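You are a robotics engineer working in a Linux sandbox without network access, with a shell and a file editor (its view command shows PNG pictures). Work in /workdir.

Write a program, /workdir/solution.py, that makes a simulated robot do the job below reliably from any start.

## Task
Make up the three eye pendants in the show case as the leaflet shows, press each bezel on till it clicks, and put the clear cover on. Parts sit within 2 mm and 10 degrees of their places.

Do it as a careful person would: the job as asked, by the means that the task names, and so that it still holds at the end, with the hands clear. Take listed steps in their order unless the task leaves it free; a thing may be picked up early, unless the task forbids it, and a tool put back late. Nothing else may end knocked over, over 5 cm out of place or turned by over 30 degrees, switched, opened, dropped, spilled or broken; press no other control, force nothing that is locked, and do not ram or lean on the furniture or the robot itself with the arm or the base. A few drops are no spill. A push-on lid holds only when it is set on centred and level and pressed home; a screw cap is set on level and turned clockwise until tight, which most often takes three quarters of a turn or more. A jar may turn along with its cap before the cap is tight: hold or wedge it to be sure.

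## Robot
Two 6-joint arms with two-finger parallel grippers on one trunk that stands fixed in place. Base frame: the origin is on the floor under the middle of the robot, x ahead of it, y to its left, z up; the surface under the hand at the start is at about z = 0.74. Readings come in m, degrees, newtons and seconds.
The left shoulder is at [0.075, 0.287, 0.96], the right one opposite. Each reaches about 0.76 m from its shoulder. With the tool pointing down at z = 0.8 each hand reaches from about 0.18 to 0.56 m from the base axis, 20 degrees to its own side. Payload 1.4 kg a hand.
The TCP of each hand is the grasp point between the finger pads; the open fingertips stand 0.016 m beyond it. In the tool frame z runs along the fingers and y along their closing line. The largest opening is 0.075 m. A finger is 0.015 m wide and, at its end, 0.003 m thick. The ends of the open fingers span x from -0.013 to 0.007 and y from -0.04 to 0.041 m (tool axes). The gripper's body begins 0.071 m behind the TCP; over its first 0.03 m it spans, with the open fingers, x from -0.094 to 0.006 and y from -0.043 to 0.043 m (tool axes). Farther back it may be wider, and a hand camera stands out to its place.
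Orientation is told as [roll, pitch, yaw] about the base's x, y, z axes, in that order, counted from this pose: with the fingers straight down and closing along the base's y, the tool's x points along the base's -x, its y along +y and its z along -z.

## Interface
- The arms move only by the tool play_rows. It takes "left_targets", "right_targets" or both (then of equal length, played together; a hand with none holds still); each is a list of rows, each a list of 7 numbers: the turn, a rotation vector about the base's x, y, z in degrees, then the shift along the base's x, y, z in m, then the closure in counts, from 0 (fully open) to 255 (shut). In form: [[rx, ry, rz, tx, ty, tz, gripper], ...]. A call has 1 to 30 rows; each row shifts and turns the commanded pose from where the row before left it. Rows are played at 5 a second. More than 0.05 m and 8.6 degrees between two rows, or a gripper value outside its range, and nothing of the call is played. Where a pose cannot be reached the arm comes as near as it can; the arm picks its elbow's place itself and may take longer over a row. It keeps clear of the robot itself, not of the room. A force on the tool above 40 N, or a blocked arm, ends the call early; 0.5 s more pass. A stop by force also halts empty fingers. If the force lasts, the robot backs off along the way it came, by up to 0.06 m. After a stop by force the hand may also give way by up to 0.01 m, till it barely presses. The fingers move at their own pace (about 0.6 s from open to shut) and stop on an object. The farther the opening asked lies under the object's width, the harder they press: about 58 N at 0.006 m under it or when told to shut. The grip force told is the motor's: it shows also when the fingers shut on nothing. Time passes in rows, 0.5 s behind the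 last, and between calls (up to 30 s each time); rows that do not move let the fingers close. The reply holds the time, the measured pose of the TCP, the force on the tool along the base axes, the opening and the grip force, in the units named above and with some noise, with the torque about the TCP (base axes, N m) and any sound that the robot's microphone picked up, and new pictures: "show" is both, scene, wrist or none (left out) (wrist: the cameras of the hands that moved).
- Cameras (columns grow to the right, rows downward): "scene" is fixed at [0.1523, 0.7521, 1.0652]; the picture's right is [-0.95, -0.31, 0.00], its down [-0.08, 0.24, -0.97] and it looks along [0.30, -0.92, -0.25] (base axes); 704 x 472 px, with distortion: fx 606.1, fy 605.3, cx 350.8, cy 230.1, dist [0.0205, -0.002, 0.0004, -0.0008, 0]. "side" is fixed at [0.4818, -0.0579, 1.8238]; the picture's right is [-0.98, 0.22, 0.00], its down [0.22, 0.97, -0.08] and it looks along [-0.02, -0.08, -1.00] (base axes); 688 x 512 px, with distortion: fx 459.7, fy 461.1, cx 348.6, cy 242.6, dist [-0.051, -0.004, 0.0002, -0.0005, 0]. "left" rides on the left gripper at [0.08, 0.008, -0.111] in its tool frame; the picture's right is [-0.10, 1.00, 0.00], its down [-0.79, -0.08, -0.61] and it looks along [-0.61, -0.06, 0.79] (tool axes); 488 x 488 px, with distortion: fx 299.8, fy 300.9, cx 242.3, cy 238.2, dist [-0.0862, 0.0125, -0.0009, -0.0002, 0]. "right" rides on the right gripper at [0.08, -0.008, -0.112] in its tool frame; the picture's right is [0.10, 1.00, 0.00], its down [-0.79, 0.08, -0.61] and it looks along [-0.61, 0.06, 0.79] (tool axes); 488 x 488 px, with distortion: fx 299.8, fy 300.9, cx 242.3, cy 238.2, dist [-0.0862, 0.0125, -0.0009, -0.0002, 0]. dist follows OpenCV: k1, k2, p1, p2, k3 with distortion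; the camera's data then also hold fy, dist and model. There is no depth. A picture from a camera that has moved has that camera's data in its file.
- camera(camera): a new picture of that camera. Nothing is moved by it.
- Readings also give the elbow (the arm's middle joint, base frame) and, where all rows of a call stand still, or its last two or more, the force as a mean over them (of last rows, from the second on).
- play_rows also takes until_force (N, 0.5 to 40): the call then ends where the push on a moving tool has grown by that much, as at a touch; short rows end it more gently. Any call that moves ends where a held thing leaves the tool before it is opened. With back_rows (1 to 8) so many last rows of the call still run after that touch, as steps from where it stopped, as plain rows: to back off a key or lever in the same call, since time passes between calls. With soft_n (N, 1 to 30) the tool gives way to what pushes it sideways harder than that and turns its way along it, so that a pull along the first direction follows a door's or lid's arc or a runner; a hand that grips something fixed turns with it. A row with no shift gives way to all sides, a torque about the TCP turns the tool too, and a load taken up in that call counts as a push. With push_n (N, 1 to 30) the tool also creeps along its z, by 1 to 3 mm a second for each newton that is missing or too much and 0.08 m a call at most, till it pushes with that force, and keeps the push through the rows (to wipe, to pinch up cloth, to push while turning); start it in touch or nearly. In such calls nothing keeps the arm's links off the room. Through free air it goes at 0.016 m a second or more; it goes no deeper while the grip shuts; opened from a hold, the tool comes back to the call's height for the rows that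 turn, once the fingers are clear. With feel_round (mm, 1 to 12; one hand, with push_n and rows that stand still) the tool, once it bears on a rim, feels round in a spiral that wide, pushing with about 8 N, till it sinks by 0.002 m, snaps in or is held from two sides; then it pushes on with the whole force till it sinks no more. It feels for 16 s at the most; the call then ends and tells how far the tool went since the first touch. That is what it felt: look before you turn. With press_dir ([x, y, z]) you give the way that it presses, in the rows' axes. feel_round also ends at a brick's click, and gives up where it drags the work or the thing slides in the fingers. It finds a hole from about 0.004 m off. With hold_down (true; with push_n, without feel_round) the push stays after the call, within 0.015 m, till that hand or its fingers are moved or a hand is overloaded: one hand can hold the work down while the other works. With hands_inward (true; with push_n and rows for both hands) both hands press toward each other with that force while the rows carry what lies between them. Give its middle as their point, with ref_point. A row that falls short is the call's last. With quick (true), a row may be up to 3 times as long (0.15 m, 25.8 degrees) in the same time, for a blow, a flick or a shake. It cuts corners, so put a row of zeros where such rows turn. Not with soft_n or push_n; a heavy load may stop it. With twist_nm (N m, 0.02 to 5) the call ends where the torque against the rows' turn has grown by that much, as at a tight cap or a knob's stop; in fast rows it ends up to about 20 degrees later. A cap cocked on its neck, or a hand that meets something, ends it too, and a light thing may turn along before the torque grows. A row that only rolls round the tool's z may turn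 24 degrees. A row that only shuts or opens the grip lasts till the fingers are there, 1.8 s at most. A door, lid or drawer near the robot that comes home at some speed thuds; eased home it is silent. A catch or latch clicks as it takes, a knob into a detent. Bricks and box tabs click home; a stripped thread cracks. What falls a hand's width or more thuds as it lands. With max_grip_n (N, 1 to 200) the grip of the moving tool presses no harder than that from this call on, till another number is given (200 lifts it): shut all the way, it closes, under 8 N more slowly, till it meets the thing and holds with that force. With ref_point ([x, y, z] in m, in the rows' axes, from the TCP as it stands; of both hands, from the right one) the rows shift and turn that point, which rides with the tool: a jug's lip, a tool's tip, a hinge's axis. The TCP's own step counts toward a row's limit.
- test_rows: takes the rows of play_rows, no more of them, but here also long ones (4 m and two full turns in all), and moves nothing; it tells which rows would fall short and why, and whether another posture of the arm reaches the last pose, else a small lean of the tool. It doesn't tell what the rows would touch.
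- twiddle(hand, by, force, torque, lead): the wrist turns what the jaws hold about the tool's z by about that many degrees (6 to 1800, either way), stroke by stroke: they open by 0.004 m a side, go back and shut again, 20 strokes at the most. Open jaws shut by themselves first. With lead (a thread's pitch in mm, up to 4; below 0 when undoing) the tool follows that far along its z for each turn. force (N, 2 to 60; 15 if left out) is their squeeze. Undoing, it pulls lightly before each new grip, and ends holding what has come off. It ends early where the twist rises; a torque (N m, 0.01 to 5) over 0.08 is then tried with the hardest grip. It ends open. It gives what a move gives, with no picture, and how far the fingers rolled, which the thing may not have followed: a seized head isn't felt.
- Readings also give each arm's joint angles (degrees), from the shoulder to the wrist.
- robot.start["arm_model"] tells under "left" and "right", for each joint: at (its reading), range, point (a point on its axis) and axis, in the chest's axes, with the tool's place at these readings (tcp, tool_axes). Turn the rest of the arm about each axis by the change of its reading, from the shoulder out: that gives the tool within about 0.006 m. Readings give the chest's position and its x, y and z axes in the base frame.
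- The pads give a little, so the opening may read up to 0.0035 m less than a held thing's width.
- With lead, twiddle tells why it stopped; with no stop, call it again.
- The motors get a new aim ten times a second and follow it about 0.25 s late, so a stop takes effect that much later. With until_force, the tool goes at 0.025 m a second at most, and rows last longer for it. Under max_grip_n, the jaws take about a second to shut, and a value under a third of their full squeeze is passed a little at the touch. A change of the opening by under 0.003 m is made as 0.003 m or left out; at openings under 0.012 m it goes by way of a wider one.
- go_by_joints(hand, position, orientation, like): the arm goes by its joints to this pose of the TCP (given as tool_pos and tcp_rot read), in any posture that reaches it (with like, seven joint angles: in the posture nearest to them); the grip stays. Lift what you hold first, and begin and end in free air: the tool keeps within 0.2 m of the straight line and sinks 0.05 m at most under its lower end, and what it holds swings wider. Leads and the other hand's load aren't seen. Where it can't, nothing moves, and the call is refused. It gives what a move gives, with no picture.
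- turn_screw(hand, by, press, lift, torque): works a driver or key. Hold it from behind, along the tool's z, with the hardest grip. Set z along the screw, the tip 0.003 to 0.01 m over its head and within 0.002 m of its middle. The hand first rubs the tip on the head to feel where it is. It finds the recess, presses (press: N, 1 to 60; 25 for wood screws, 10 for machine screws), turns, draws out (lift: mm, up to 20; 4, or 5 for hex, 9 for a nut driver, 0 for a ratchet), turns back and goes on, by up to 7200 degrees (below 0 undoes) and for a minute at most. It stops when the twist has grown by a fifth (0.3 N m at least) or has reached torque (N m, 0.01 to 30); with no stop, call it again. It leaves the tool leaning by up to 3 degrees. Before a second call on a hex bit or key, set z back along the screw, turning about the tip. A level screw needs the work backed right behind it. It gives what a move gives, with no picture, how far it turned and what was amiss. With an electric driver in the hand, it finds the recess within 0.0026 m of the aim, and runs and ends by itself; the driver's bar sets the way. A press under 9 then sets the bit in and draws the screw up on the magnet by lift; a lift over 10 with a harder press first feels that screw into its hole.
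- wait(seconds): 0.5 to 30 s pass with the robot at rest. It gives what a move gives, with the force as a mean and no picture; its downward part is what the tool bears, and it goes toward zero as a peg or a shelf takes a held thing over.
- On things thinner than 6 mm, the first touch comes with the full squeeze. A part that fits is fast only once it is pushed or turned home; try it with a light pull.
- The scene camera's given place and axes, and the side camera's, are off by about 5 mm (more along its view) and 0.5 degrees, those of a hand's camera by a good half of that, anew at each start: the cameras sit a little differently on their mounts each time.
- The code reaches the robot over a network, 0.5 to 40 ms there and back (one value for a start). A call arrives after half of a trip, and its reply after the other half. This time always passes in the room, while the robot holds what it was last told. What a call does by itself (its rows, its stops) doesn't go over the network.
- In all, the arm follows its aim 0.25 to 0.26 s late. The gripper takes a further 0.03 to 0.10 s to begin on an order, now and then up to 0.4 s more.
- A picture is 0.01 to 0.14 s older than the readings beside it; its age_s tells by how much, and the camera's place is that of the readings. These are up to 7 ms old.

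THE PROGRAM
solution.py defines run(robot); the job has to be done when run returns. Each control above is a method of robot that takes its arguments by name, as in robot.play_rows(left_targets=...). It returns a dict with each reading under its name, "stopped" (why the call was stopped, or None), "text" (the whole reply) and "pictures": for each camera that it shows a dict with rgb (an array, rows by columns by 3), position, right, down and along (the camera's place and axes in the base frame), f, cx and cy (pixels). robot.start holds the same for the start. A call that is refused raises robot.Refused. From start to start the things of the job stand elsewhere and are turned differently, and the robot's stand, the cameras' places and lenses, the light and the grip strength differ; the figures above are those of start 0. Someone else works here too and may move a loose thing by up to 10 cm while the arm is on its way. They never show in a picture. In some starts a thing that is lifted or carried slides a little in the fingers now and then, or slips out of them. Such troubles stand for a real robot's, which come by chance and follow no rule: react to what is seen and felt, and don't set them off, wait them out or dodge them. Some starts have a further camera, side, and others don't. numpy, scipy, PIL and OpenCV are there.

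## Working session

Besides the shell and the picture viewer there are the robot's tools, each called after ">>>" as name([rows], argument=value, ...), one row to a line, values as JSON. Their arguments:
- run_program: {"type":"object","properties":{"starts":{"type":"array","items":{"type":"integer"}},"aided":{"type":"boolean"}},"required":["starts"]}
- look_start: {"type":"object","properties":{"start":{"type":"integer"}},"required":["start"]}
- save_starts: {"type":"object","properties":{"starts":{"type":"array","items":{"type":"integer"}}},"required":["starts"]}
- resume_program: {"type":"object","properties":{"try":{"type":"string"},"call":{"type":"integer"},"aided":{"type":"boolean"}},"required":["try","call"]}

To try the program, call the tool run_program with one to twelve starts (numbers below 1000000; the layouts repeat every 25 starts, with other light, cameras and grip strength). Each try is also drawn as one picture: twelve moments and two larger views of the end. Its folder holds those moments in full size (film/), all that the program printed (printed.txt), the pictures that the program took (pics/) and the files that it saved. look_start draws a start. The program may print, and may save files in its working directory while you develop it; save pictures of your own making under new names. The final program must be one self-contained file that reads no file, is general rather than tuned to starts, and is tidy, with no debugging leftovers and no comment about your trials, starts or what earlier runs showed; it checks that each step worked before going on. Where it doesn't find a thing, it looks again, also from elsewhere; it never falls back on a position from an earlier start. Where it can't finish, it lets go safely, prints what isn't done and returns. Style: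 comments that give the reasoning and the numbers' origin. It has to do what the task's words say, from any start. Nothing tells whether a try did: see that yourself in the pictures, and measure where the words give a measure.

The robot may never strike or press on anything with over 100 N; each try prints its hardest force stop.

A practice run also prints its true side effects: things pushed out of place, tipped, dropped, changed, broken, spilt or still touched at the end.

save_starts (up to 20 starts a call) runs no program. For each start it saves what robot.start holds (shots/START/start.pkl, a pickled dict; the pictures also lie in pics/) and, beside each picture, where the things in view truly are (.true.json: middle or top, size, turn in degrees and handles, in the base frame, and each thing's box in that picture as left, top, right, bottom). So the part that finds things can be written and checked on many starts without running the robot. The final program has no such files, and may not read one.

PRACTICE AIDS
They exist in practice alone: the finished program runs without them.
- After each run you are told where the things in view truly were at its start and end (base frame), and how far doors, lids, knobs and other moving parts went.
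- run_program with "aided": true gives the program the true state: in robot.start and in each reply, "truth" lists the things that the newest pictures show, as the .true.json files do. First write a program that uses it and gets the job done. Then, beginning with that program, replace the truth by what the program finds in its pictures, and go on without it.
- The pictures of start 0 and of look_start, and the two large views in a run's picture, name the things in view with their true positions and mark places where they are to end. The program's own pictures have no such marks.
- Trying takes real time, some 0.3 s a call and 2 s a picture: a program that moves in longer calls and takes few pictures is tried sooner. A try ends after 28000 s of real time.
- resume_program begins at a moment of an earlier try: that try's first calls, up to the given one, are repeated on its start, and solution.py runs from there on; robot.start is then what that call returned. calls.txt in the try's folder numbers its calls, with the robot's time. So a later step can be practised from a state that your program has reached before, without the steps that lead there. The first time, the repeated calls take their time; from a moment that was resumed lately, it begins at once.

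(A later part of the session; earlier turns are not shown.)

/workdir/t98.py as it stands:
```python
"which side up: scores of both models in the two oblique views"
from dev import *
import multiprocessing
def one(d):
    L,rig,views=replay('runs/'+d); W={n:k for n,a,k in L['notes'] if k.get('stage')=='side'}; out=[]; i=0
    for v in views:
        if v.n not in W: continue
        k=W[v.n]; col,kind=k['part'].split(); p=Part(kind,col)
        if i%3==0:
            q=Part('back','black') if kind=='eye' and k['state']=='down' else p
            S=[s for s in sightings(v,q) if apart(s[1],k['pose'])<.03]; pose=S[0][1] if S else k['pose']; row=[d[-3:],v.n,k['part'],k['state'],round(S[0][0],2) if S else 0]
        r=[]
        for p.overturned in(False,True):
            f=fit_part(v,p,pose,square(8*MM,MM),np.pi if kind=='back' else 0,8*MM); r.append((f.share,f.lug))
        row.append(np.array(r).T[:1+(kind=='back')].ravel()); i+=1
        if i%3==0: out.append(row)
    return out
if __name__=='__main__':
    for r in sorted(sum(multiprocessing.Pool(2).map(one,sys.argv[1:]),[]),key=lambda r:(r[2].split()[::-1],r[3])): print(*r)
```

```bash
cd /workdir && cat src/e_parts.py
```

```text
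# ---------------------------------------------------------------- the parts

# Profiles as circles (radius, height), measured in close pictures. The cover's is that of its knob.
DOME = [(19.1 * np.sin(a), 18.75 * np.cos(a) - 7.65) for a in np.linspace(53.1, 0, 10) * DEG]
BODY = {"back": np.array([(19.4, 0), (19.7, 4.7), (17.5, 7.6), (17, 9)]) * MM,
        "eye": np.array([(14.75, 0.5), *DOME]) * MM,
        "bezel": np.array([(20.2, 0), (20.4, 7.9), (19.3, 9.4)]) * MM,
        "cover": np.array([(7.7, 42), (7.7, 50.5), (6.8, 51.5)]) * MM}
PUPIL = np.array([(5.4, 10.9)]) * MM
HOLE = np.array([(14.4, 9.1), (18.7, 0)]) * MM
COLLAR = np.array([(17.8, 8.5)]) * MM
# A back's lug is a ring of round wire.
LUG = np.array([0, 24, 0]) * MM
LUG_WIRE = np.array([(3.1 + 1.3 * np.cos(a), 1.8 + 1.3 * np.sin(a)) for a in np.linspace(-90, 90, 7) * DEG]) * MM
COVER_HALF, COVER_TOP = np.array([91, 37]) * MM, 34 * MM
# Height of each kind's underside when it is in its place in the case.
HOME = {"back": PAD_TOP, "eye": 32.8 * MM, "bezel": 31.5 * MM, "cover": 18 * MM}
PROUD = 0.8 * MM        # a bezel stands this much higher till it is pressed on
# What the shut jaws read on each kind.
WIDTH = {"back": 37.7 * MM, "eye": 28.9 * MM, "bezel": 39.7 * MM, "cover": 15.6 * MM}
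# Weights of red, green and blue for something that rises from a thing of this kind to the table.
OFF_DARK, OFF_GOLD, OFF_SILVER, OFF_CLEAR = np.array(
    [(0.33, 0.33, 0.33), (-0.4, 0, 0.5), (-1.6, 0, 1.1), (4, -3, 0)])
# The same from a back or bezel to the red pad.
ONTO_RED = {"gold": (0.3, -1, 0), "silver": (0.3, -1, 0), "black": (1, 0, 0)}
ROUND = np.linspace(0, 2 * np.pi, 48, endpoint=False)


class Part:
    """A back, an eye, a bezel or the cover.

    Its frame is in the middle of its underside; a back's lug is at +y, the cover is long along x.
    """

    def __init__(self, kind, colour, seat=(0, 0)):
        self.kind, self.colour = kind, colour
        self.name = "cover" if kind == "cover" else f"{colour} {kind}"
        self.radius, self.height = BODY[kind].max(0)
        self.waist = self.height - 4 * MM       # the height at which its outline is centred in a picture
        self.off = {"gold": OFF_GOLD, "silver": OFF_SILVER}.get(colour, OFF_DARK)
        self.home = frame(origin=(*seat[:2], HOME[kind]))       # in the case's frame
        # The fingertips rest on the table beside a part, but on top of the cover.
        self.grip_height = COVER_TOP if kind == "cover" else 0
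        # The open jaws come down on an arc, so a tall knob gets more room than a flat part.
        self.opening = 2 * self.radius + (26 if kind == "cover" else 14) * MM
        self.pose = None            # in the base frame, while it is loose and its place is known
        self.leads = []             # (score, pose) of other places where something like it has shown
        self.deeper = 2 * MM        # how far under its reckoned underside the fingertips go when it is perched
        self.perched = False        # it lies on or against something, not flat on the table
        self.tumbled = False        # it may have fallen, and has not been looked at from the side since
        self.overturned = False     # it lies upside down; its frame is then on the table all the same
        self.vague = False          # it was seen at too flat an angle to tell how it is turned
        self.seated = False
        self.misfit = False         # it has come out again since the part beneath was looked at
        self.presses = 0            # how often it was pressed in vain since it was put in

    @property
    def grip_point(self):
        return carry(self.pose, self.grip_height * Z)

    def lying(self, circles):
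        """A profile as the part lies now."""
        return circles * (1, -1) + (0, self.height) if self.overturned else circles

    def shape(self, margin=0):
        """Points whose hull holds the part; for the cover, its knob."""
        return np.vstack([level(ROUND[::2]) * (radius + margin) + height * Z
                          for radius, height in BODY[self.kind][[0, 1, -2, -1]]])

    def round_edges(self, eye):
        """Edges for Fit. A silver wall mirrors the table, so there only the top's outline counts."""
        silver = self.colour == "silver"
        body, hole = self.lying(BODY[self.kind]), self.lying(HOLE)
        lines = [(body[body[:, 1] > 4.5 * MM] if silver else body, ROUND, 1, self.off)]
        if self.kind == "bezel":
            lines.append((hole[:1] if silver and not self.overturned else hole, ROUND[::2], -1, -self.off))
        if self.kind == "back" and silver and not self.overturned:      # lest the collar's edge pass for the outline
            lines.append((COLLAR, heading(eye) + np.linspace(-50, 50, 16) * DEG, 1, np.zeros(3)))
        if self.kind == "eye" and not self.overturned:
            lines.append((PUPIL, ROUND[::2], 1, OFF_DARK))
        parts = [(*outline(circles, at, eye, side), np.tile(colour, (len(at), 1)))
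                 for circles, at, side, colour in lines]
        return [np.vstack(column) for column in zip(*parts)]

    def plain_edges(self, eye):
        """Edges for any background. Against the case a silver wall's foot shows, too."""
        points, lines, _ = self.round_edges(eye)
        if self.colour == "silver":
            foot = outline(BODY[self.kind], heading(eye) + np.linspace(-70, 70, 20) * DEG, eye, 1)
            points, lines = np.vstack([points, foot[0]]), np.vstack([lines, foot[1]])
        return points, lines, 0 * points

    def lug_edges(self, eye, colour=None):
        """A point that the back itself hides gets no weight."""
        points, lines = outline(self.lying(LUG_WIRE), np.linspace(-15, 195, 16) * DEG, eye - LUG, 1)
        points = points + LUG
        rays = (eye - points) / (eye - points)[:, 2:]
        shown = np.all([norm((points + rays * (height - points[:, 2:]))[:, :2], axis=1) > radius + 1.5 * MM
                        for radius, height in self.lying(BODY["back"]) if height > MM], axis=0)
        return points, lines, np.outer(shown + 1e-6, colour or self.off)

    def top_edges(self, eye):
        """The edges that show while it lies in the case: an eye's pupil, the cover's knob, a bezel's face."""
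        if self.kind == "eye":
            return *outline(PUPIL, ROUND, eye, 1), np.tile(OFF_DARK, (len(ROUND), 1))
        if self.kind == "cover":
            return self.round_edges(eye)
        # A bezel's wall mirrors the ring, so its near edge is of no use; nor is the rim of a black one's hole.
        points, lines = outline(BODY["bezel"][1:] + (0, PROUD), heading(eye) + np.linspace(80, 280, 36) * DEG, eye, 1)
        rays = (points - eye) / (points - eye)[:, 2:]
        behind = carry(self.home, points + rays * (PAD_TOP - HOME["bezel"] - points[:, 2:]))
        on_pad = (np.abs(behind[:, :2]) < PAD_HALF).all(1, keepdims=True)
        parts = [(points, lines, np.where(on_pad, ONTO_RED[self.colour], self.off))]
        if self.colour != "black":
            parts.append((*outline(HOLE[:1] + (0, PROUD), ROUND, eye, 1), np.tile((0.6, 0, 0), (len(ROUND), 1))))
        return [np.vstack(column) for column in zip(*parts)]


def wall_edges(eye):
    """Each sheet of the cover tints what lies behind it green: so its top's rim and its walls' feet show."""
    points, lines, out = box_sides(COVER_HALF, (45, 18))
    facing = ((eye - points) * out).sum(1) > 0
    foot = points - np.outer(~facing, 2 * MM * np.ones(3)) * out
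    shown = facing | (np.abs(foot[:, :2]) < COVER_HALF - 6 * MM).any(1)
    signs = np.r_[np.ones(len(points)), np.where(facing, 1, -1)[shown]]
    points, lines = np.vstack([points + COVER_TOP * Z, foot[shown]]), np.vstack([lines, lines[shown]])
    return points, lines, np.outer(signs, OFF_CLEAR)


def square(half, step):
    steps = np.arange(-round(half / step), round(half / step) + 1) * step
    return np.array([(x, y, 0) for x in steps for y in steps])


def search(view, edges, poses, shifts=np.zeros((1, 3))):
    """Of these poses and shifts (their own axes), the one at which the edges show best; and how well, up to 1."""
    best, camera = (-2, None), inv(view.pose)
    for pose in poses:
        seen = camera @ pose
        points, lines, colours = edges(inv(seen)[:3, 3])
        points = points + shifts[:, None]
        pixels = view.pixels(carry(seen, points))
        along = view.pixels(carry(seen, points + 1e-4 * lines)) - pixels
        normals = along[..., ::-1] * [-1, 1] / (norm(along, axis=-1)[..., None] + 1e-12)
        change = view.sample(pixels + 1.2 * normals) - view.sample(pixels - 1.2 * normals)
        rise = np.where(colours.any(-1), (change * colours).sum(-1), 0.5 * norm(change, axis=-1))
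        scores = (np.tanh(rise / 0.15) * view.shows(pixels)).mean(1)
        if scores.max() > best[0]:
            best = scores.max(), pose @ frame(origin=shifts[scores.argmax()])
    return best[::-1]


def in_depth(view, pose, depths):
    """Shifts (the pose's axes) by these depths along the line of sight, each with small ones across it."""
    ray = -(inv(pose) @ view.pose)[:3, 3]
    across = np.cross(ray, Z)
    axes = np.array([across, np.cross(across, ray), ray])
    shifts = square(1.6 * MM, 0.8 * MM)[:, None] + np.outer(depths, Z)
    return shifts.reshape(-1, 3) @ (axes / norm(axes, axis=1)[:, None])


def turned(pose, half, step):
    return pose @ frame(turn(Z, np.arange(-half, half + step / 2, step)))


def tilt_of(pose):
    return np.arccos(np.clip(pose[2, 2], -1, 1))


def upright(pose):
    return frame(turn(Z, heading(pose[:3, 0])), pose[:3, 3])


def steep(view, pose):
    """Whether the view looks down on this pose enough to tell a lug's heading within some 3 degrees."""
    ray = pose[:3, 3] - view.pose[:3, 3]
    return -ray[2] > 0.9 * norm(ray[:2])


def along_sight(view, pose, height, above=0):
    """The pose moved to this height, so that its point that far above the origin stays on its pixel."""
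    ray = pose[:3, 3] + above * Z - view.pose[:3, 3]
    return frame(origin=ray * (height - pose[2, 3]) / min(ray[2], -0.02)) @ pose


def across_sight(view, pose, seen, above):
    """The pose as seen, but as far from the camera as the given pose: a touch tells that better than apparent size."""
    ray = carry(seen, above * Z) - view.pose[:3, 3]
    return frame(origin=ray * ((carry(pose, above * Z) - carry(seen, above * Z)) @ ray) / (ray @ ray)) @ seen


# ---------------------------------------------------------------- finding the parts

# Seen from above (radii): the middle of a part, the band that has its colour, and a band beside it.
BANDS = {"back": ((0, 9), (13, 18), (25, 30)), "bezel": ((0, 8), (15, 19), (25, 30)),
         "eye": ((0, 3), (7, 12), (20, 25)), "cover": ((0, 3), (3, 6), (12, 17))}


def band_mean(image, band, step):
    size = int(band[1] * MM / step) + 1
    radius = norm(np.indices((2 * size + 1,) * 2) - size, axis=0) * step / MM
    kernel = np.float32((radius >= band[0]) & (radius <= band[1]))
    return cv2.filter2D(image, -1, kernel / kernel.sum())


def over_case(rig, pose):
    return (np.abs(carry(inv(rig.case), pose[:3, 3])[:2]) < BASE_HALF).all()


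def colour_of(view, part):
    """Where the picture has the part's colour."""
    shape = (box_corners(BASE_HALF - 4 * MM, BASE_TOP, BASE_TOP) if part.colour == "silver"
             else box_corners(BASE_HALF + 2 * MM, 0, RING_TOP))
    case = view.covered([carry(inv(view.pose) @ view.rig.case, shape)], 0)
    return np.where(case, view.has_on_case[part.colour], view.has[part.colour])


def apart(pose, other):
    return norm((pose - other)[:2, 3])


def sightings(view, part):
    """Where the view shows something like the part: (score up to 1, pose) for each place."""
    step, middle = 2 * MM, part.waist
    plane = frame(origin=(*view.pose[:2, 3], TABLE + middle))
    pixels = view.from_above(plane, (360, 360), step)
    # What is in the case already could pass for a back or a bezel, but not for another eye.
    seated = view.covered([carry(inv(view.pose) @ view.rig.case, shape) for shape in view.rig.contents], 0)
    colour = view.share(pixels, colour_of(view, part) & ~(seated & (part.kind != "eye")))
    inside, top, beside = [band_mean(colour, band, step) for band in BANDS[part.kind]]
    if part.colour == "silver":
        # The table is grey, too, in a silver bezel's hole, but darker than the silver.
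        bright = [band_mean(view.sample(pixels)[..., 0], band, step) for band in BANDS[part.kind][:2]]
        inside *= np.clip((bright[0] / np.maximum(bright[1], 0.01) - 0.8) / 0.15, 0, 1)
    if part.kind == "eye":
        # The drying board's shaded wood passes for orange, too: round a dark pupil, colour beside it counts less.
        raised = view.from_above(plane @ frame(origin=(PUPIL[0, 1] - middle) * Z), (360, 360), step)
        pupil = band_mean(view.share(raised, view.has["black"]), (0, 4), step)
        beside *= 1 - np.minimum(pupil, 0.7)
    match = top - beside - 0.5 * (inside if part.kind in ("eye", "bezel") else 1 - inside)
    table = band_mean(view.share(pixels, view.has["table"]), (26, 46), step)
    for _ in range(4):
        row, column = np.unravel_index(match.argmax(), match.shape)
        strength = match[row, column]
        if strength < 0.25:
            return
        match[max(row - 10, 0):row + 11, max(column - 10, 0):column + 11] = 0
        pose, edges = plane @ frame(origin=((row - 180) * step, (column - 180) * step, -middle)), part.round_edges
        on_case = along_sight(view, pose, TABLE + RING_TOP, middle)
        if over_case(view.rig, on_case) and part.kind != "cover":
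            pose, edges = on_case, part.plain_edges
        elif table[row, column] < 0.15:
            continue        # a picture on a leaflet has no table round it
        pose, _ = search(view, edges, [pose], square(6 * MM, MM))
        fit = Fit(view, edges, pose, spread(DEG, 1e-3, 3 * MM, 2 * MM), (2, 1.5, 1.5))
        # An iris fades toward its rim, so it matches less well than an even colour.
        score, pose = min(1, strength / (0.5 if part.kind == "eye" else 0.9)) * fit.share, upright(fit.pose)
        if part.kind == "cover":
            pose, walls = search(view, wall_edges, turned(pose, 90 * DEG, 2 * DEG))
            score *= min(1, walls / 0.3)
        yield score * (0.8 if over_case(view.rig, pose) else 1) * min(1, 0.25 / norm(fit.seen[:3, 3])) ** 0.25, pose


def own_sightings(view, part):
    """Sightings, best first. A bezel has a back's size and colour: where one matches clearly better, it is no back."""
    bezels = list(sightings(view, Part("bezel", part.colour))) if part.kind == "back" else []
    return sorted(((score, pose) for score, pose in sightings(view, part) if score > 0.2
                   and not any(apart(pose, other) < 0.015 and rival > score + 0.1 for rival, other in bezels)),
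                  key=lambda entry: -entry[0])


def fit_perched(view, part, pose):
    """Fit a part that may lie tilted and raised."""
    tilts = [small((*tilt[:2], 0, 0, 0, 0)) for tilt in square(30 * DEG, 10 * DEG) if norm(tilt) < 35 * DEG]
    pivot = frame(origin=2.5 * MM * Z)
    poses = [along_sight(view, upright(pose), pose[2, 3] + up, 5 * MM) @ pivot @ tilt @ inv(pivot)
             for up in (0, 10 * MM) for tilt in tilts]
    edges = part.round_edges if part.kind == "eye" else part.plain_edges
    pose, _ = search(view, edges, poses, square(5 * MM, MM))
    return Fit(view, edges, pose, spread(8 * DEG, 1e-3, 4 * MM, 7 * MM), (3, 2, 1.5, 1.5))


def astray(view, part):
    """The pose of a bezel that has slipped half off its pendant and leans outward there, or None."""
    home = view.rig.case @ part.home
    poses = [home @ frame(turn(np.cross(Z, way), tilt), reach * way + 3 * MM * Z) for way in level(ROUND[::3])
             for reach in (8 * MM, 14 * MM, 20 * MM) for tilt in (15 * DEG, 27 * DEG)]
    pose, _ = search(view, part.plain_edges, poses, square(3 * MM, MM))
    fit = Fit(view, part.plain_edges, pose, spread(6 * DEG, 1e-3, 3 * MM, 3 * MM), (3, 2, 1.5, 1.5))
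    face = carry(fit.seen, level(ROUND) * 17 * MM + part.height * Z)
    coloured = view.share(view.pixels(face)[None], colour_of(view, part)).mean()
    dbg("   astray", fit.share, coloured, fit.pose[:3, 3] * 1e3, pose=fit.pose)  #DBG
    return fit.pose if fit.share > 0.7 and coloured > 0.8 and apart(fit.pose, home) > 4 * MM else None


def table_round(view, part, pose):
    """The share of a narrow band round the part that shows bare table."""
    seen = inv(view.pose) @ pose
    points, _ = outline(BODY[part.kind], ROUND, inv(seen)[:3, 3], 1)
    pixels = view.pixels(carry(seen, points + level(ROUND) * np.array([3, 5])[:, None, None] * MM))
    return view.share(pixels, view.has["table"] & ~view.has["silver"]).sum() / max(view.shows(pixels).sum(), 1)


def fit_walls(view, cover, pose, half):
    """Fit the whole cover, whose knob is known from this pose, and its heading to within half."""
    def edges(eye):
        return [np.vstack(pair) for pair in zip(cover.round_edges(eye), wall_edges(eye))]

    ray = carry(pose, cover.height * Z) - view.pose[:3, 3]
    shifts = square(MM, MM)[:, None] + np.outer(np.arange(-4, 5, 2) * MM, ray @ pose[:3, :3] / norm(ray))
    pose, _ = search(view, wall_edges, turned(pose, half, 0.7 * DEG), shifts.reshape(-1, 3))
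    return Fit(view, edges, pose, spread(1.5 * DEG, 2 * DEG, 3 * MM, 3 * MM), (3, 2, 1.5))


def fit_part(view, part, pose, shifts, half=0, depth=0):
    """Fit a part that lies as in this pose but for one of these shifts, a turn of up to half and this depth.

    The fit's lug tells how clearly a back's lug shows.
    """
    edges = part.plain_edges if part.kind != "eye" and part.perched else part.round_edges
    pose, _ = search(view, edges, [pose], shifts)
    if depth and part.kind != "cover":      # a knob is too small for that
        pose, _ = search(view, edges, [pose], in_depth(view, pose, np.linspace(-depth, depth, 9)))
    fit = Fit(view, edges, pose, spread(4 * DEG if part.perched else DEG, 1e-3, 3 * MM, 3 * MM), (2.5, 1.5, 1.5))
    if part.kind == "cover" and half:
        fit = fit_walls(view, part, frame(pose[:3, :3], fit.pose[:3, 3] + (fit.pose - pose)[:3, 2] * part.height), half)
    fit.lug = 1
    if part.kind == "back":
        pose, fit.lug = search(view, part.lug_edges, turned(fit.pose, half or 8 * DEG, DEG))
        if fit.lug > 0.4 and steep(view, pose) or half == np.pi:
            fit.pose = pose
    return fit


def examine(view, part, pose):
    """Take the part's pose, and whether it is perched, from a close view. False if it is something else."""
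    part.perched = over_case(view.rig, pose)
    fit = fit_part(view, part, pose, square(4 * MM, MM), np.pi if part.kind == "back" else 8 * DEG, 8 * MM)
    if part.kind == "eye" or part.perched and part.kind != "cover":
        free = fit_perched(view, part, pose)
        leaning = tilt_of(free.pose) > 10 * DEG and free.share > fit.share
        dbg("   perch", tilt_of(free.pose) / DEG, (free.pose[2, 3] - TABLE) * 1e3, free.share, fit.share, table_round(view, part, free.pose))  #DBG
        if part.perched or leaning or table_round(view, part, free.pose) < 0.65:
            part.perched, fit.pose, fit.share = True, free.pose, free.share
    part.pose, part.vague = fit.pose, part.kind == "back" and not (fit.lug > 0.4 and steep(view, fit.pose))
    dbg("   examine", part.name, fit.share, fit.lug, part.pose[:3, 3] * 1e3, heading(part.pose[:3, 0]) / DEG, part=part.name, pose=part.pose, stage="examine")  #DBG
    if part.kind == "eye":
        # An iris is over four times as bright as its pupil; on wood or the case two such rings hardly differ.
        rings = np.array([level(ROUND) * radius + height * Z for radius, height in ((3.5, 10.9), (7.5, 9.5))]) * MM
        pupil, iris = np.median(view.sample(view.pixels(carry(inv(view.pose) @ part.pose, rings))).max(-1), axis=1)
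        if iris < 2.5 * pupil:
            return False
    return fit.share > (0.4 if part.perched or part.kind == "cover" else 0.55) and (fit.lug > 0.25 or part.perched)


# ---------------------------------------------------------------- checking a part in the case

# These lie between the offsets that parts show when they are home and when caught on their seat's rim.
AT_HOME = {"back": 1.9 * MM, "eye": 1.8 * MM, "bezel": 2.5 * MM, "cover": 3.5 * MM}


def overhang(view, part, home):
    """How far a back is seen to reach over its ring on one side, or None if it is not there."""
    seen = inv(view.pose) @ home

    def hues(points):
        colours = view.sample(view.pixels(carry(seen, points)))
        return colours / (colours.sum(-1, keepdims=True) + 0.3)

    # Gold differs little from brass, so the three colours are taken from this very picture.
    steps = np.arange(-4, 7, 0.25) * MM
    rays = hues(outline(BODY[part.kind], ROUND, inv(seen)[:3, 3], 1)[0] + level(ROUND) * steps[:, None, None])
    ring, pad = hues(np.array([level(ROUND) * radius + (height - part.home[2, 3]) * Z
                               for radius, height in ((23 * MM, RING_TOP), (27.5 * MM, PAD_TOP))]))
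    known = np.array([np.median(some.reshape(-1, 3), 0) for some in (rays[steps < -1.5 * MM], ring, pad)])
    if norm(known[0] - known[2]) < 0.13:
        return None
    own = norm(rays[..., None, :] - known, axis=-1).argmin(-1) == 0
    # The median over 60 degrees takes off the lug.
    beyond = ndimage.median_filter(own[steps >= -MM].sum(0) * 0.25 * MM, 9, mode="wrap")
    beyond = ndimage.uniform_filter1d(beyond, 5, mode="wrap")
    way = home[:3, :3] @ (beyond @ level(ROUND))
    return way / (norm(way) + 1e-9) * (beyond.max() - np.median(beyond))


def floor_shift(view, part, home):
    """How far the floor of a silver back is seen from its place, or None if it is not there.

    Its wall mirrors the brass ring, but the floor shows as an even disc with a sharp rim.
    """
    step, size = 0.35 * MM, 181
    image = view.sample(view.from_above(home @ frame(origin=7.5 * MM * Z), (size, size), step))
    slopes = np.gradient(cv2.GaussianBlur(np.log(np.maximum(image, 0) + 0.15), None, 1), axis=(0, 1))
    edge = np.float32(np.tanh(norm(slopes, axis=(0, 3)) / 0.03))
    shifts = (np.indices((size, size)) - size // 2) * step
    match = (band_mean(edge, (14, 16), step) - band_mean(edge, (9, 13), step)) * (norm(shifts, axis=0) < 12 * MM)
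    row, column = np.unravel_index(match.argmax(), match.shape)
    red, green, _ = image[row, column]
    return home[:3, :2] @ shifts[:, row, column] if match.max() > 0.15 and green > 0.6 * red else None


def askew(part, looks):
    """Whether a back's lug shows better beside its ring's gap than in it."""
    def edges(eye):
        return part.lug_edges(eye, ONTO_RED[part.colour])

    shifts = square(0.7 * MM, 0.7 * MM)
    inside, anywhere = [max(search(view, edges, turned(case @ part.home, half * DEG, DEG), shifts)[1]
                            for view, case in looks) for half in (7, 35)]
    dbg("   lug", inside, anywhere)  #DBG
    return anywhere > max(inside + 0.04, 0.4)


def top_shift(view, part, home):
    """How far the part's top is seen from its place, or None if it is not there."""
    pose, _ = search(view, part.top_edges, [home], square(10 * MM, 0.7 * MM))
    fit = Fit(view, part.top_edges, pose, spread(1e-3, 1e-3, 3 * MM, 0.01 * MM), (2, 1.5))
    dbg("   top", fit.share)  #DBG
    # A back and its ring alone pass for some 40 % of a bezel's edges.
    return (fit.pose - home)[:3, 3] if fit.share > (0.46 if part.kind == "bezel" else 0.3) else None


def off_home(part, looks):
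    """How badly the part lies in the case (1 is the limit for one that is home) and its offset (base axes).

    looks are two (view, pose of the case) from different sides: in one alone, a part that lies too high
    and too near would seem to be in place. The offset is None if the part is not there at all.
    """
    measure = top_shift if part.kind != "back" else floor_shift if part.colour == "silver" else overhang
    system, shifts = [], []
    for view, case in looks:
        home = case @ part.home
        shift = measure(view, part, home)
        if shift is None:
            return np.inf, None
        ray = carry(home, part.height * Z) - view.pose[:3, 3]
        system.append(np.c_[np.eye(2), -ray[:2] / ray[2]])
        shifts.append(shift[:2])
    off = np.linalg.lstsq(np.vstack([*system, 0.1 * Z]), np.r_[np.ravel(shifts), 0], rcond=None)[0]
    size = norm(shifts, axis=1).mean() if part.kind == "back" else norm(off[:2]) + max(off[2], 0)
    turned_away = part.kind == "back" and askew(part, looks)
    dbg("   off", size * 1e3, int(turned_away), off * 1e3, np.ravel(shifts) * 1e3, np.array(system)[..., 2].ravel())  #DBG
    return max(size / AT_HOME[part.kind], 2 * turned_away), off * [1, 1, 0]
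```

```bash
cd /workdir && cat src/f_plan.py; cat e20.py; cat t98.py t99.py t97.py
```

```text
# ---------------------------------------------------------------- planning a move

YAWS, LEANS = np.arange(0, 360, 10) * DEG, np.arange(5, 56, 5) * DEG
# Leaning this far back, the fingers' roots are level with their tips.
BACKWARD = -35 * DEG
# Places where a part may be put down between two moves: both arms reach the middle ones.
SPOTS = np.array([(x, y, TABLE) for x in np.arange(0.30, 0.57, 0.0375) for y in np.arange(-0.44, 0.45, 0.04)])


def grip_pose(yaw, lean, point):
    """Tool pose with the fingertips level with this point, and the pads' middles just above it."""
    axes = hand_axes(yaw, lean)
    ahead = 4.3 * MM * np.maximum(np.cos(2 * np.asarray(lean)), 0)[..., None] * level(yaw)
    return frame(axes, point - ahead - axes @ TIP)


def wider(arm, part, yaw):
    """How much farther than usual the jaws have to open round a part at this yaw.

    The shoulder lowers them on an arc, which is steep only far out; they have to pass the part's top by 4.5 mm.
    """
    out = part.grip_point - SHOULDER * [1, arm.side, 1]
    slant = np.abs(out[2] / (norm(out[:2]) - LINKS[0, 0]) * np.sin(yaw - heading(out)))
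    return np.maximum(0, 2 * (part.radius + slant * (part.height - part.grip_height) + 4.5 * MM) - part.opening)


def postures(rig, arm, poses):
    """Joint readings for a stack of tool poses, and which of them the arm can take."""
    exact = solve_joints(arm.side, poses)
    q = exact - rig.error(arm, arm.q)
    camera, wrist = [poses[..., 0, :3] @ point + poses[..., 0, 3] for point in ([0.09, 0, -0.111], -LINKS[5])]
    least, greatest = span(poses)
    # The limits for the camera, the wrist and the elbow are where test_rows finds the trunk too near.
    return q, (in_range(q) & (exact[..., 2] > LOWEST[2]) & (least > arm.lane[0]) & (greatest < arm.lane[1])
               & (camera > 0.198) & (wrist > 0.205) & (q[..., 2] < 156 * DEG))


def wall_foot(view):
    """How clearly the view shows the foot of a wall on the right, and its y.

    It is a dark line with the bluer table on the robot's side.
    """
    step, size, middle = 2 * MM, 200, -0.57
    pixels = view.from_above(frame(origin=(0.45, middle, TABLE)), (size, size), step)
    colour, shown = np.log(np.maximum(view.sample(pixels), 0.01)), view.shows(pixels)
    light, blueness, shown = colour.mean(-1), colour[..., 2] - colour[..., 0], shown[:, :-12] & shown[:, 12:]
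    line = np.minimum(light[:, :-12], light[:, 12:]) - light[:, 6:-6] + blueness[:, 12:] - blueness[:, :-12]
    line = np.ma.median(np.ma.masked_where(~shown, line), 0).filled(0) * (shown.sum(0) > 30)
    return line.max(), middle + (line.argmax() + 6 - size // 2) * step


def view_posture(rig, arm, point, swing=0, lean=0, clearance=0.08):
    """A posture that shows the point clear of the fingers, from close by and about this swing and lean."""
    swings, leans, distances = [grid.ravel() for grid in np.meshgrid(
        np.arange(-60, 61, 10) * DEG, np.arange(-15, 51, 5) * DEG, np.arange(0.16, 0.5, 0.02))]
    axes = hand_axes(heading(point - SHOULDER * [1, arm.side, 1]) + swings, leans)
    # 16 degrees off the tool's z is half way between the fingertips and the picture's edge.
    in_tool = rig.mount(arm)[:3, 3] + np.outer(distances, turn(Y, -16 * DEG) @ Z)
    poses = frame(axes, point - np.einsum("nij,nj->ni", axes, in_tool))
    q, able = postures(rig, arm, poses)
    able &= poses[:, 2, 3] > TABLE + TIP[2] + clearance
    cost = (((swings - swing) / (20 * DEG)) ** 2 + ((leans - lean) / (10 * DEG)) ** 2 + 40 * distances
            + (np.maximum(0, 46 - q[:, 2] / DEG) / 6) ** 2)
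    if not able.any():
        raise Trouble(f"the {arm.name} camera cannot get a look there")
    return np.clip(rig.joints(arm, poses[np.argmin(np.where(able, cost, np.inf))]), LOWEST, HIGHEST)


class Planner:
    """Chooses grips by what the arms reach and what stands on the table."""
    STEP, SHAPE, PLANE = 3 * MM, (280, 520), frame(origin=(0.5, 0, TABLE + 3 * MM))

    def __init__(self, rig, arms, parts):
        self.rig, self.arms, self.parts = rig, arms, parts
        self.bare = np.zeros(self.SHAPE, bool)      # where bare table has been seen
        self.failures = []                          # (arm, point, yaw, lean) of grips that went wrong
        self.heights = self.clutter = None

    def cells(self, points):
        at = np.round((points[..., :2] - self.PLANE[:2, 3]) / self.STEP).astype(int) + np.array(self.SHAPE) // 2
        return np.clip(at, 0, np.array(self.SHAPE) - 1)

    def patch(self, points):
        """The cells under the hull of these points."""
        hull = cv2.convexHull(np.int32(self.cells(points)[:, ::-1]))
        return cv2.fillConvexPoly(np.zeros(self.SHAPE, np.uint8), hull, 1) > 0

    def see(self, view, round_part=None):
        """Add the bare table that a view shows. Round the given part it overrules earlier views."""
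        pixels = view.from_above(self.PLANE, self.SHAPE, self.STEP)
        if round_part:
            self.bare &= ~(self.patch(round_part.pose[:3, 3] + 0.06 * level(ROUND)) & view.shows(pixels))
        self.bare |= view.share(pixels, view.has["table"]) > 0.6

    def draw(self, handled):
        """Map the heights of everything but the handled part and what lies beneath it in its seat."""
        self.clutter = cv2.morphologyEx(np.uint8(~self.bare), cv2.MORPH_OPEN, np.ones((2, 2))) > 0
        margin, case = 3 * MM, self.rig.case
        things = [carry(case, box_corners(BASE_HALF + margin, 0, BASE_TOP - MM)),
                  carry(case, box_corners(PAD_HALF + margin, 0, PAD_TOP))]
        for part in self.parts:
            pose = case @ part.home if part.seated else part.pose
            if pose is None or part.seated and (part.home[0, 3] == handled.home[0, 3] or handled.kind == "cover"):
                continue
            if part is handled:
                self.clutter &= ~self.patch(carry(pose, part.shape(6 * MM)))
                if part.kind == "back":
                    self.clutter &= ~self.patch(carry(pose, LUG + 9 * MM * level(ROUND)))
                if part.kind == "cover":
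                    self.clutter &= ~self.patch(carry(pose, box_corners(COVER_HALF, 0, 0)))
                continue
            things.append(carry(pose, part.shape(margin)))
            if part.kind == "cover":
                things.append(carry(pose, box_corners(COVER_HALF + 2 * margin, 0, COVER_TOP)))
        # What is not known is at least as high as the drying board.
        self.heights = self.clutter * 8 * MM
        for points in things:
            self.heights = np.maximum(self.heights, self.patch(points) * (points[:, 2].max() - TABLE))

    def costs(self, arm, points, opening, leans=LEANS):
        """For each point, yaw and lean, the cost of setting the fingertips there; infinite if it can't be."""
        yaws, leans = np.meshgrid(YAWS, leans, indexing="ij")
        points = np.reshape(points, (-1, 1, 1, 3))
        poses = grip_pose(yaws, leans, points)
        q, able = postures(self.rig, arm, poses)
        elbow, pitch, tilt, roll = np.moveaxis(q[..., 2:], -1, 0) / DEG
        # A stretched elbow and a leaning hand are less exact; the limits leave room to correct.
        cost = ((np.maximum(0, 65 - elbow) / 20) ** 2 + (np.maximum(0, 48 - elbow) / 5) ** 2
                + (leans / (30 * DEG)) ** 2 + (roll / 80) ** 2 + (tilt / 30) ** 2)
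        able &= (np.abs(roll) < 100) & (pitch < 76)
        outline = hand_outline(opening)
        hand = np.einsum("nij,pj->npi", poses[able][:, :3, :3], outline) + poses[able][:, None, :3, 3]
        rows, columns = np.moveaxis(self.cells(hand), -1, 0)
        above = hand[..., 2] - TABLE - 0.04 * norm(outline - TIP * [1, 0, 1], axis=1) * (outline[:, 2] < 0.01)
        depth = np.maximum(self.heights[rows, columns] - above - 0.1 * MM, 0) / MM
        fingers = outline[:, 0] < 0.01
        # A fingertip that lands on something does no harm and is noticed; the camera must touch nothing.
        # Unknown things may be as high as the clay horns, 40 mm.
        cost[able] += (np.minimum(3 * depth.max(1), 9) + 4 * (depth > 0).sum(1) ** 0.5
                       + np.where(depth[:, ~fingers].any(1), np.inf, 0)
                       + 3 * (self.clutter[rows, columns] & (above < 0.045))[:, ~fingers].any(1))
        for other, point, yaw, lean in self.failures:
            if other is arm:
                near = norm(points[..., :2] - point[:2], axis=-1) < 0.025
                cost += 6 * near * np.exp(-(wrap(yaws - yaw) / (30 * DEG)) ** 2 - ((leans - lean) / (20 * DEG)) ** 2)
        return np.where(able, cost, np.inf)

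    def touch(self, part, point, opening, busy, own=0):
        """The best (arm, yaw, lean) to touch a part in the case. Changing from the busy arm costs a little."""
        self.draw(part)
        # Fingertips that lean by over 40 degrees slip off what they press on.
        own = own + (np.maximum(0, LEANS / DEG - 30) / 3) ** 2
        costs = np.array([self.costs(arm, point, opening)[0] + own + 0.7 * (arm is not busy) for arm in self.arms])
        arm, yaw, lean = np.unravel_index(costs.argmin(), costs.shape)
        if not np.isfinite(costs.min()):
            raise Trouble(f"no arm reaches the {part.name} in the case")
        return self.arms[arm], YAWS[yaw], LEANS[lean]

    def grip_costs(self, part, facing):
        """What the part itself adds, for each yaw and lean, while its x has this heading."""
        cost = np.zeros((len(YAWS), len(LEANS)))
        if part.kind == "back":         # a finger must not meet the lug
            cost[np.abs(np.sin(YAWS - facing)) < np.sin(42 * DEG)] = np.inf
        if part.name == "silver back":  # seen at a flat angle it mirrors the table, and its outline is lost
            cost[:, LEANS > 42 * DEG] = np.inf
        if part.kind == "eye":          # a finger that leans much gets less of the low rim
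            cost += np.maximum(0, LEANS / DEG - 30) / 5
        return cost

    def taken(self, footprint):
        """For each spot and heading, how many points of this footprint are not over bare table."""
        rows, columns = np.moveaxis(self.cells(SPOTS[:, None, None] + footprint @ turn(Z, YAWS).mT), -1, 0)
        return np.where(SPOTS[:, 1:2] > self.arms[1].lane[0] + 0.1, (self.heights[rows, columns] > 0).sum(-1), np.inf)

    def room(self, part):
        """For each spot and heading of the part, whether the table is free there."""
        return self.taken(square(0.1, 0.01) * (*(COVER_HALF + 0.012) / 0.1, 0) if part.kind == "cover"
                          else np.vstack([level(ROUND) * radius for radius in (0.008, 0.018, 0.028, 0.038)])) == 0

    def move(self, part, seat):
        """The next move that takes the part toward this seat, or just to a free spot if seat is None.

        It gives (arm, yaw at the pick, lean, yaw at the end, spot or None for the seat), or None if no
        hand can take the part. The hand keeps its lean, so that the part stays level, and turns about
        the upright. Where one move doesn't do, the first leaves the part where a second will.
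        """
        self.draw(part)
        count, opening, facing = len(YAWS), part.opening, heading(part.pose[:3, 0])
        ahead = (np.arange(count)[:, None] + np.arange(count)) % count      # [turn, yaw] -> yaw after it
        own = self.grip_costs(part, facing)
        if part.perched:        # close along the line that it is tilted about
            own += (30 * (level(YAWS + np.pi / 2) @ part.pose[:3, 2]) ** 2 * 4)[:, None]
        height = max(part.grip_point[2] + 2 * MM, TABLE) if part.perched else TABLE + part.grip_height
        picks = [self.costs(arm, (*part.grip_point[:2], height), opening)[0] + own
                 + (wider(arm, part, YAWS)[:, None] / (8 * MM)) ** 2 for arm in self.arms]
        turns, total = np.zeros(count), np.full(1, np.inf)
        if seat is not None:
            period = {"back": 2 * np.pi, "cover": np.pi}.get(part.kind, 10 * DEG)
            turns[np.abs(wrap(YAWS - heading(seat[:3, 0]) + facing, period)) > 5.01 * DEG] = np.inf
            ends = [self.costs(arm, carry(seat, part.grip_height * Z), opening - 4 * MM)[0] for arm in self.arms]
            if part.kind == "cover":        # a camera that skims the cover's top cannot tell its heading
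                ends = [end + np.maximum(0, LEANS / DEG - 30) / 2 for end in ends]
            total = np.array([pick + end[ahead] + turns[:, None, None] for pick, end in zip(picks, ends)])
            if part.perched or part.vague:
                total[:] = np.inf
        best = total.min()
        if best > 7:
            room = np.roll(self.room(part), -round(facing / YAWS[1]), 1)      # [spot, turn]
            spots, room = SPOTS[room.any(1)], room[room.any(1)]
            stops = [self.costs(arm, spots + part.grip_height * Z, opening) for arm in self.arms]
            later = np.zeros(room.shape)
            if seat is not None:
                for first in range(count):
                    rest = np.nonzero(np.isfinite(np.roll(turns, -first)))[0]
                    end = [end[ahead[rest]].min(0) + self.grip_costs(part, facing + YAWS[first]) for end in ends]
                    later[:, first] = np.min([(stop + e).min((1, 2)) for stop, e in zip(stops, end)], 0)
            # Where no second move would do, a third may; it has most choice from the table's middle.
            later = np.minimum(later, 40 + 30 * norm(spots[:, :2] - (0.4, 0), axis=1)[:, None])
            later += np.where(room, 3 + 3 * norm(spots - part.pose[:3, 3], axis=1)[:, None], np.inf)
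            staged = np.array([np.float32(pick) + np.float32(stop)[:, ahead] + np.float32(later)[..., None, None]
                               for pick, stop in zip(picks, stops)])
            if staged.size and staged.min() < best:
                arm, spot, change, yaw, lean = np.unravel_index(staged.argmin(), staged.shape)
                dbg("   plan", best, "staged", staged.min(), "pick", picks[arm][yaw, lean], "later", later[spot, change])  #DBG
                return self.arms[arm], YAWS[yaw], LEANS[lean], YAWS[ahead[change, yaw]], spots[spot]
        if not np.isfinite(best):
            return None
        arm, change, yaw, lean = np.unravel_index(total.argmin(), total.shape)
        dbg("   plan", best, "pick", picks[arm][yaw, lean])  #DBG
        return self.arms[arm], YAWS[yaw], LEANS[lean], YAWS[ahead[change, yaw]], None

    def refuge(self, arm, part, lean, facing):
        """The best (yaw, lean, spot) to put down a part held at this lean. facing is its heading for a yaw of 0."""
        self.draw(part)
        room = np.roll(self.room(part), -round(facing / YAWS[1]), 1)
        costs = (self.costs(arm, SPOTS + part.grip_height * Z, part.opening) + ((LEANS - lean) / (2 * DEG)) ** 2
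                 + np.where(room, 10 * norm(SPOTS - self.rig.tool(arm)[:3, 3], axis=1)[:, None], np.inf)[..., None])
        if not np.isfinite(costs.min()):
            raise Trouble(f"there is no free spot for the {part.name}")
        spot, yaw, lean = np.unravel_index(costs.argmin(), costs.shape)
        return YAWS[yaw], LEANS[lean], SPOTS[spot]

    def runway(self, arm, part):
        """The best (yaw, spot) to roll a held part over its edge. The hand hangs low over the table beyond it."""
        self.draw(part)
        costs = (self.costs(arm, SPOTS + part.radius * Z, part.opening, [BACKWARD])[..., 0]
                 + self.taken(square(0.1, 0.01) * (1, 0.55, 0) + 0.07 * X))
        if not np.isfinite(costs.min()):
            raise Trouble(f"there is no room to turn the {part.name} over")
        spot, yaw = np.unravel_index(costs.argmin(), costs.shape)
        dbg("   runway", costs.min(), SPOTS[spot], YAWS[yaw] / DEG)  #DBG
        return YAWS[yaw], SPOTS[spot]

    def stretch(self, part):
        """For a part beyond every grip: (arm, tool pose, pull) to draw it nearer with the shut fingers.

        Rolled on its side the hand can lean much farther before its camera meets the table.
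        """
        self.draw(part)
        arm = min(self.arms, key=lambda arm: norm(part.pose[:3, 3] - SHOULDER * [1, arm.side, 1]))
        out = heading(part.pose[:3, 3] - SHOULDER * [1, arm.side, 1])
        pulls = -0.075 * level(out + np.array([0, 20, -20, 40, -40]) * DEG)
        track = part.shape(4 * MM) + part.pose[:3, 3]
        pull = min(pulls, key=lambda pull: (self.heights[self.patch(np.vstack([track, track + pull]))] > 0).sum() // 20)
        # The tips hook into a back or a bezel, and as far behind an eye's smooth dome as they get; on the
        # cover they stay short of the knob.
        beyond = np.array({"cover": [-20], "eye": [6, 9, 12]}.get(part.kind, [3])) * MM
        swings, leans, rolls, beyond = [grid.ravel() for grid in np.meshgrid(
            np.arange(-20, 21, 10) * DEG, np.arange(20, 66, 2.5) * DEG, np.arange(-90, 91, 15) * DEG, beyond)]
        axes = hand_axes(out + swings, leans) @ turn(Z, rolls)
        top = part.pose[:3, 3] + (COVER_TOP if part.kind == "cover" else 6 * MM) * Z
        poses = frame(axes, top + np.outer(beyond, level(out)) - axes @ (TIP[2] * Z))
        outline = np.vstack([hand_outline(0), box_corners((0.05, 0.043), -0.101, -0.071) - 0.044 * X])
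        outline = outline[outline[:, 2] < -0.015]
        clearance = np.inf
        for share in (0, 0.5, 1):
            hand = np.einsum("nij,pj->npi", axes, outline) + poses[:, None, :3, 3] + share * pull
            rows, columns = np.moveaxis(self.cells(hand), -1, 0)
            clearance = np.minimum(clearance, (hand[..., 2] - TABLE - self.heights[rows, columns]).min(1))
        q, able = postures(self.rig, arm, poses)
        merit = ((np.minimum(clearance, 0.02) + 3 * beyond) / MM + np.minimum(q[:, 2] / DEG, 45)
                 - np.abs(rolls) / DEG / 30)
        merit[~able | (clearance < 3 * MM)] = -np.inf
        if not np.isfinite(merit.max()):
            raise Trouble(f"the {part.name} is out of reach")
        dbg("   stretch", *(np.array([swings, leans, rolls])[:, merit.argmax()] / DEG), clearance[merit.argmax()] * 1e3, beyond[merit.argmax()] * 1e3, q[merit.argmax()] / DEG)  #DBG
        return arm, poses[merit.argmax()], pull
def views_of(job, part, state):
    job.arm.grip(WIDEST)
    for swing, lean in ((0, 0), (40, 25), (-40, 25)):
        job.look_at(part.pose[:3, 3], swing=swing * DEG, lean=lean * DEG); dbg(stage='side', part=part.name, state=state, pose=part.pose)
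def flip(job, part):
    pl = job.planner; pl.draw(part)
    own = pl.grip_costs(part, heading(part.pose[:3, 0])) + np.maximum(0, 45 - LEANS / DEG) ** 2 / 10
    picks = np.array([pl.costs(a, (*part.grip_point[:2], TABLE), part.opening)[0] + own for a in job.arms])
    a, y, l = np.unravel_index(picks.argmin(), picks.shape); arm, yaw, lean = job.arms[a], YAWS[y], LEANS[l]
    job.use(arm); dbg('flip', part.name, arm.name, yaw / DEG, lean / DEG, picks.min())
    job.pick(part, yaw, lean); job.turn_over(part)
def run(robot):
    job = Job(robot); job.persist(job.survey)
    for k in (0, 3, 6, 1, 4, 7, 2, 5, 8):
        part = job.parts[k]
        try:
            job.locate(part)
            if part.perched: continue
            views_of(job, part, 'up'); flip(job, part); views_of(job, part, 'down')
        except Trouble as t:
            dbg('TROUBLE', str(t)); job.recover()
"which side up: scores of both models in the two oblique views"
from dev import *
def one(d):
    L,rig,views=replay('runs/'+d); W={n:k for n,a,k in L['notes'] if k.get('stage')=='side'}; out=[]; i=0
    for v in views:
        if v.n not in W: continue
        k=W[v.n]; col,kind=k['part'].split(); p=Part(kind,col)
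        if i%3==0:
            q=Part('back','black') if kind=='eye' and k['state']=='down' else p
            S=[s for s in sightings(v,q) if apart(s[1],k['pose'])<.03]; pose=S[0][1] if S else k['pose']; row=[d[-3:],v.n,k['part'],k['state'],round(S[0][0],2) if S else 0]
        r=[]
        for p.overturned in(False,True):
            f=fit_part(v,p,pose,square(8*MM,MM),np.pi if kind=='back' else 0,8*MM); r.append((f.share,f.lug))
        row.append(np.array(r).T[:1+(kind=='back')].ravel()); i+=1
        if i%3==0: out.append(row)
    return out
if __name__=='__main__':
    for r in sorted(sum(multiprocessing.Pool(2).map(one,sys.argv[1:]),[]),key=lambda r:(r[2].split()[::-1],r[3])): print(*r)
"lug height scan"
from dev import *
ims=[];lab=[]
for d in sys.argv[1:]:
    L,rig,views=replay('runs/'+d); W={n:k for n,a,k in L['notes'] if k.get('stage')=='side' and 'back' in k['part']}; i=0
    for v in views:
        if v.n not in W: continue
        k=W[v.n]; col,kind=k['part'].split(); p=Part(kind,col)
        if i%3==0: S=[s for s in sightings(v,p) if apart(s[1],k['pose'])<.03]; pose=S[0][1] if S else k['pose']; C={0:[],1:[]}
        else:
            for p.overturned in(False,True):
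                f=fit_part(v,p,pose,square(8*MM,MM),0,8*MM); P=frame(origin=f.pose[:3,3])
                C[p.overturned].append([search(v,p.lug_edges,[Q])[1] for Q in turned(P,np.pi,2*DEG)])
            if col=='black': ims.append(show(v,sc=2.5,crop=(*v.pixels(P[:3,3]@inv(v.pose)[:3,:3].T+inv(v.pose)[:3,3]),76,76),gain=330)); lab.append('%d %s'%(v.n,k['state']))
        i+=1
        if i%3==0: print(d[-3:],v.n,k['part'],k['state'],*[(np.max(C[o],1),np.argmax(C[o],1)*2,np.sum(C[o],0).max().round(2)) for o in(0,1)])
sheet(ims,'tmp/s.png',8,1,lab)
"side views: t97.py state dirs"
from dev import *
ims=[];lab=[]
for d in sys.argv[2:]:
    L,rig,views=replay('runs/'+d); W={n:k for n,a,k in L['notes'] if k.get('stage')=='side' and k['state'] in sys.argv[1]}
    for v in views:
        if v.n in W:
            c=v.pixels(carry(inv(v.pose),W[v.n]['pose'][:3,3])); ims.append(show(v,sc=1.5,crop=(*c,116,116))); lab.append('%d %s'%(v.n,W[v.n]['part']))
sheet(ims,'tmp/s.png',9,1,lab)
```

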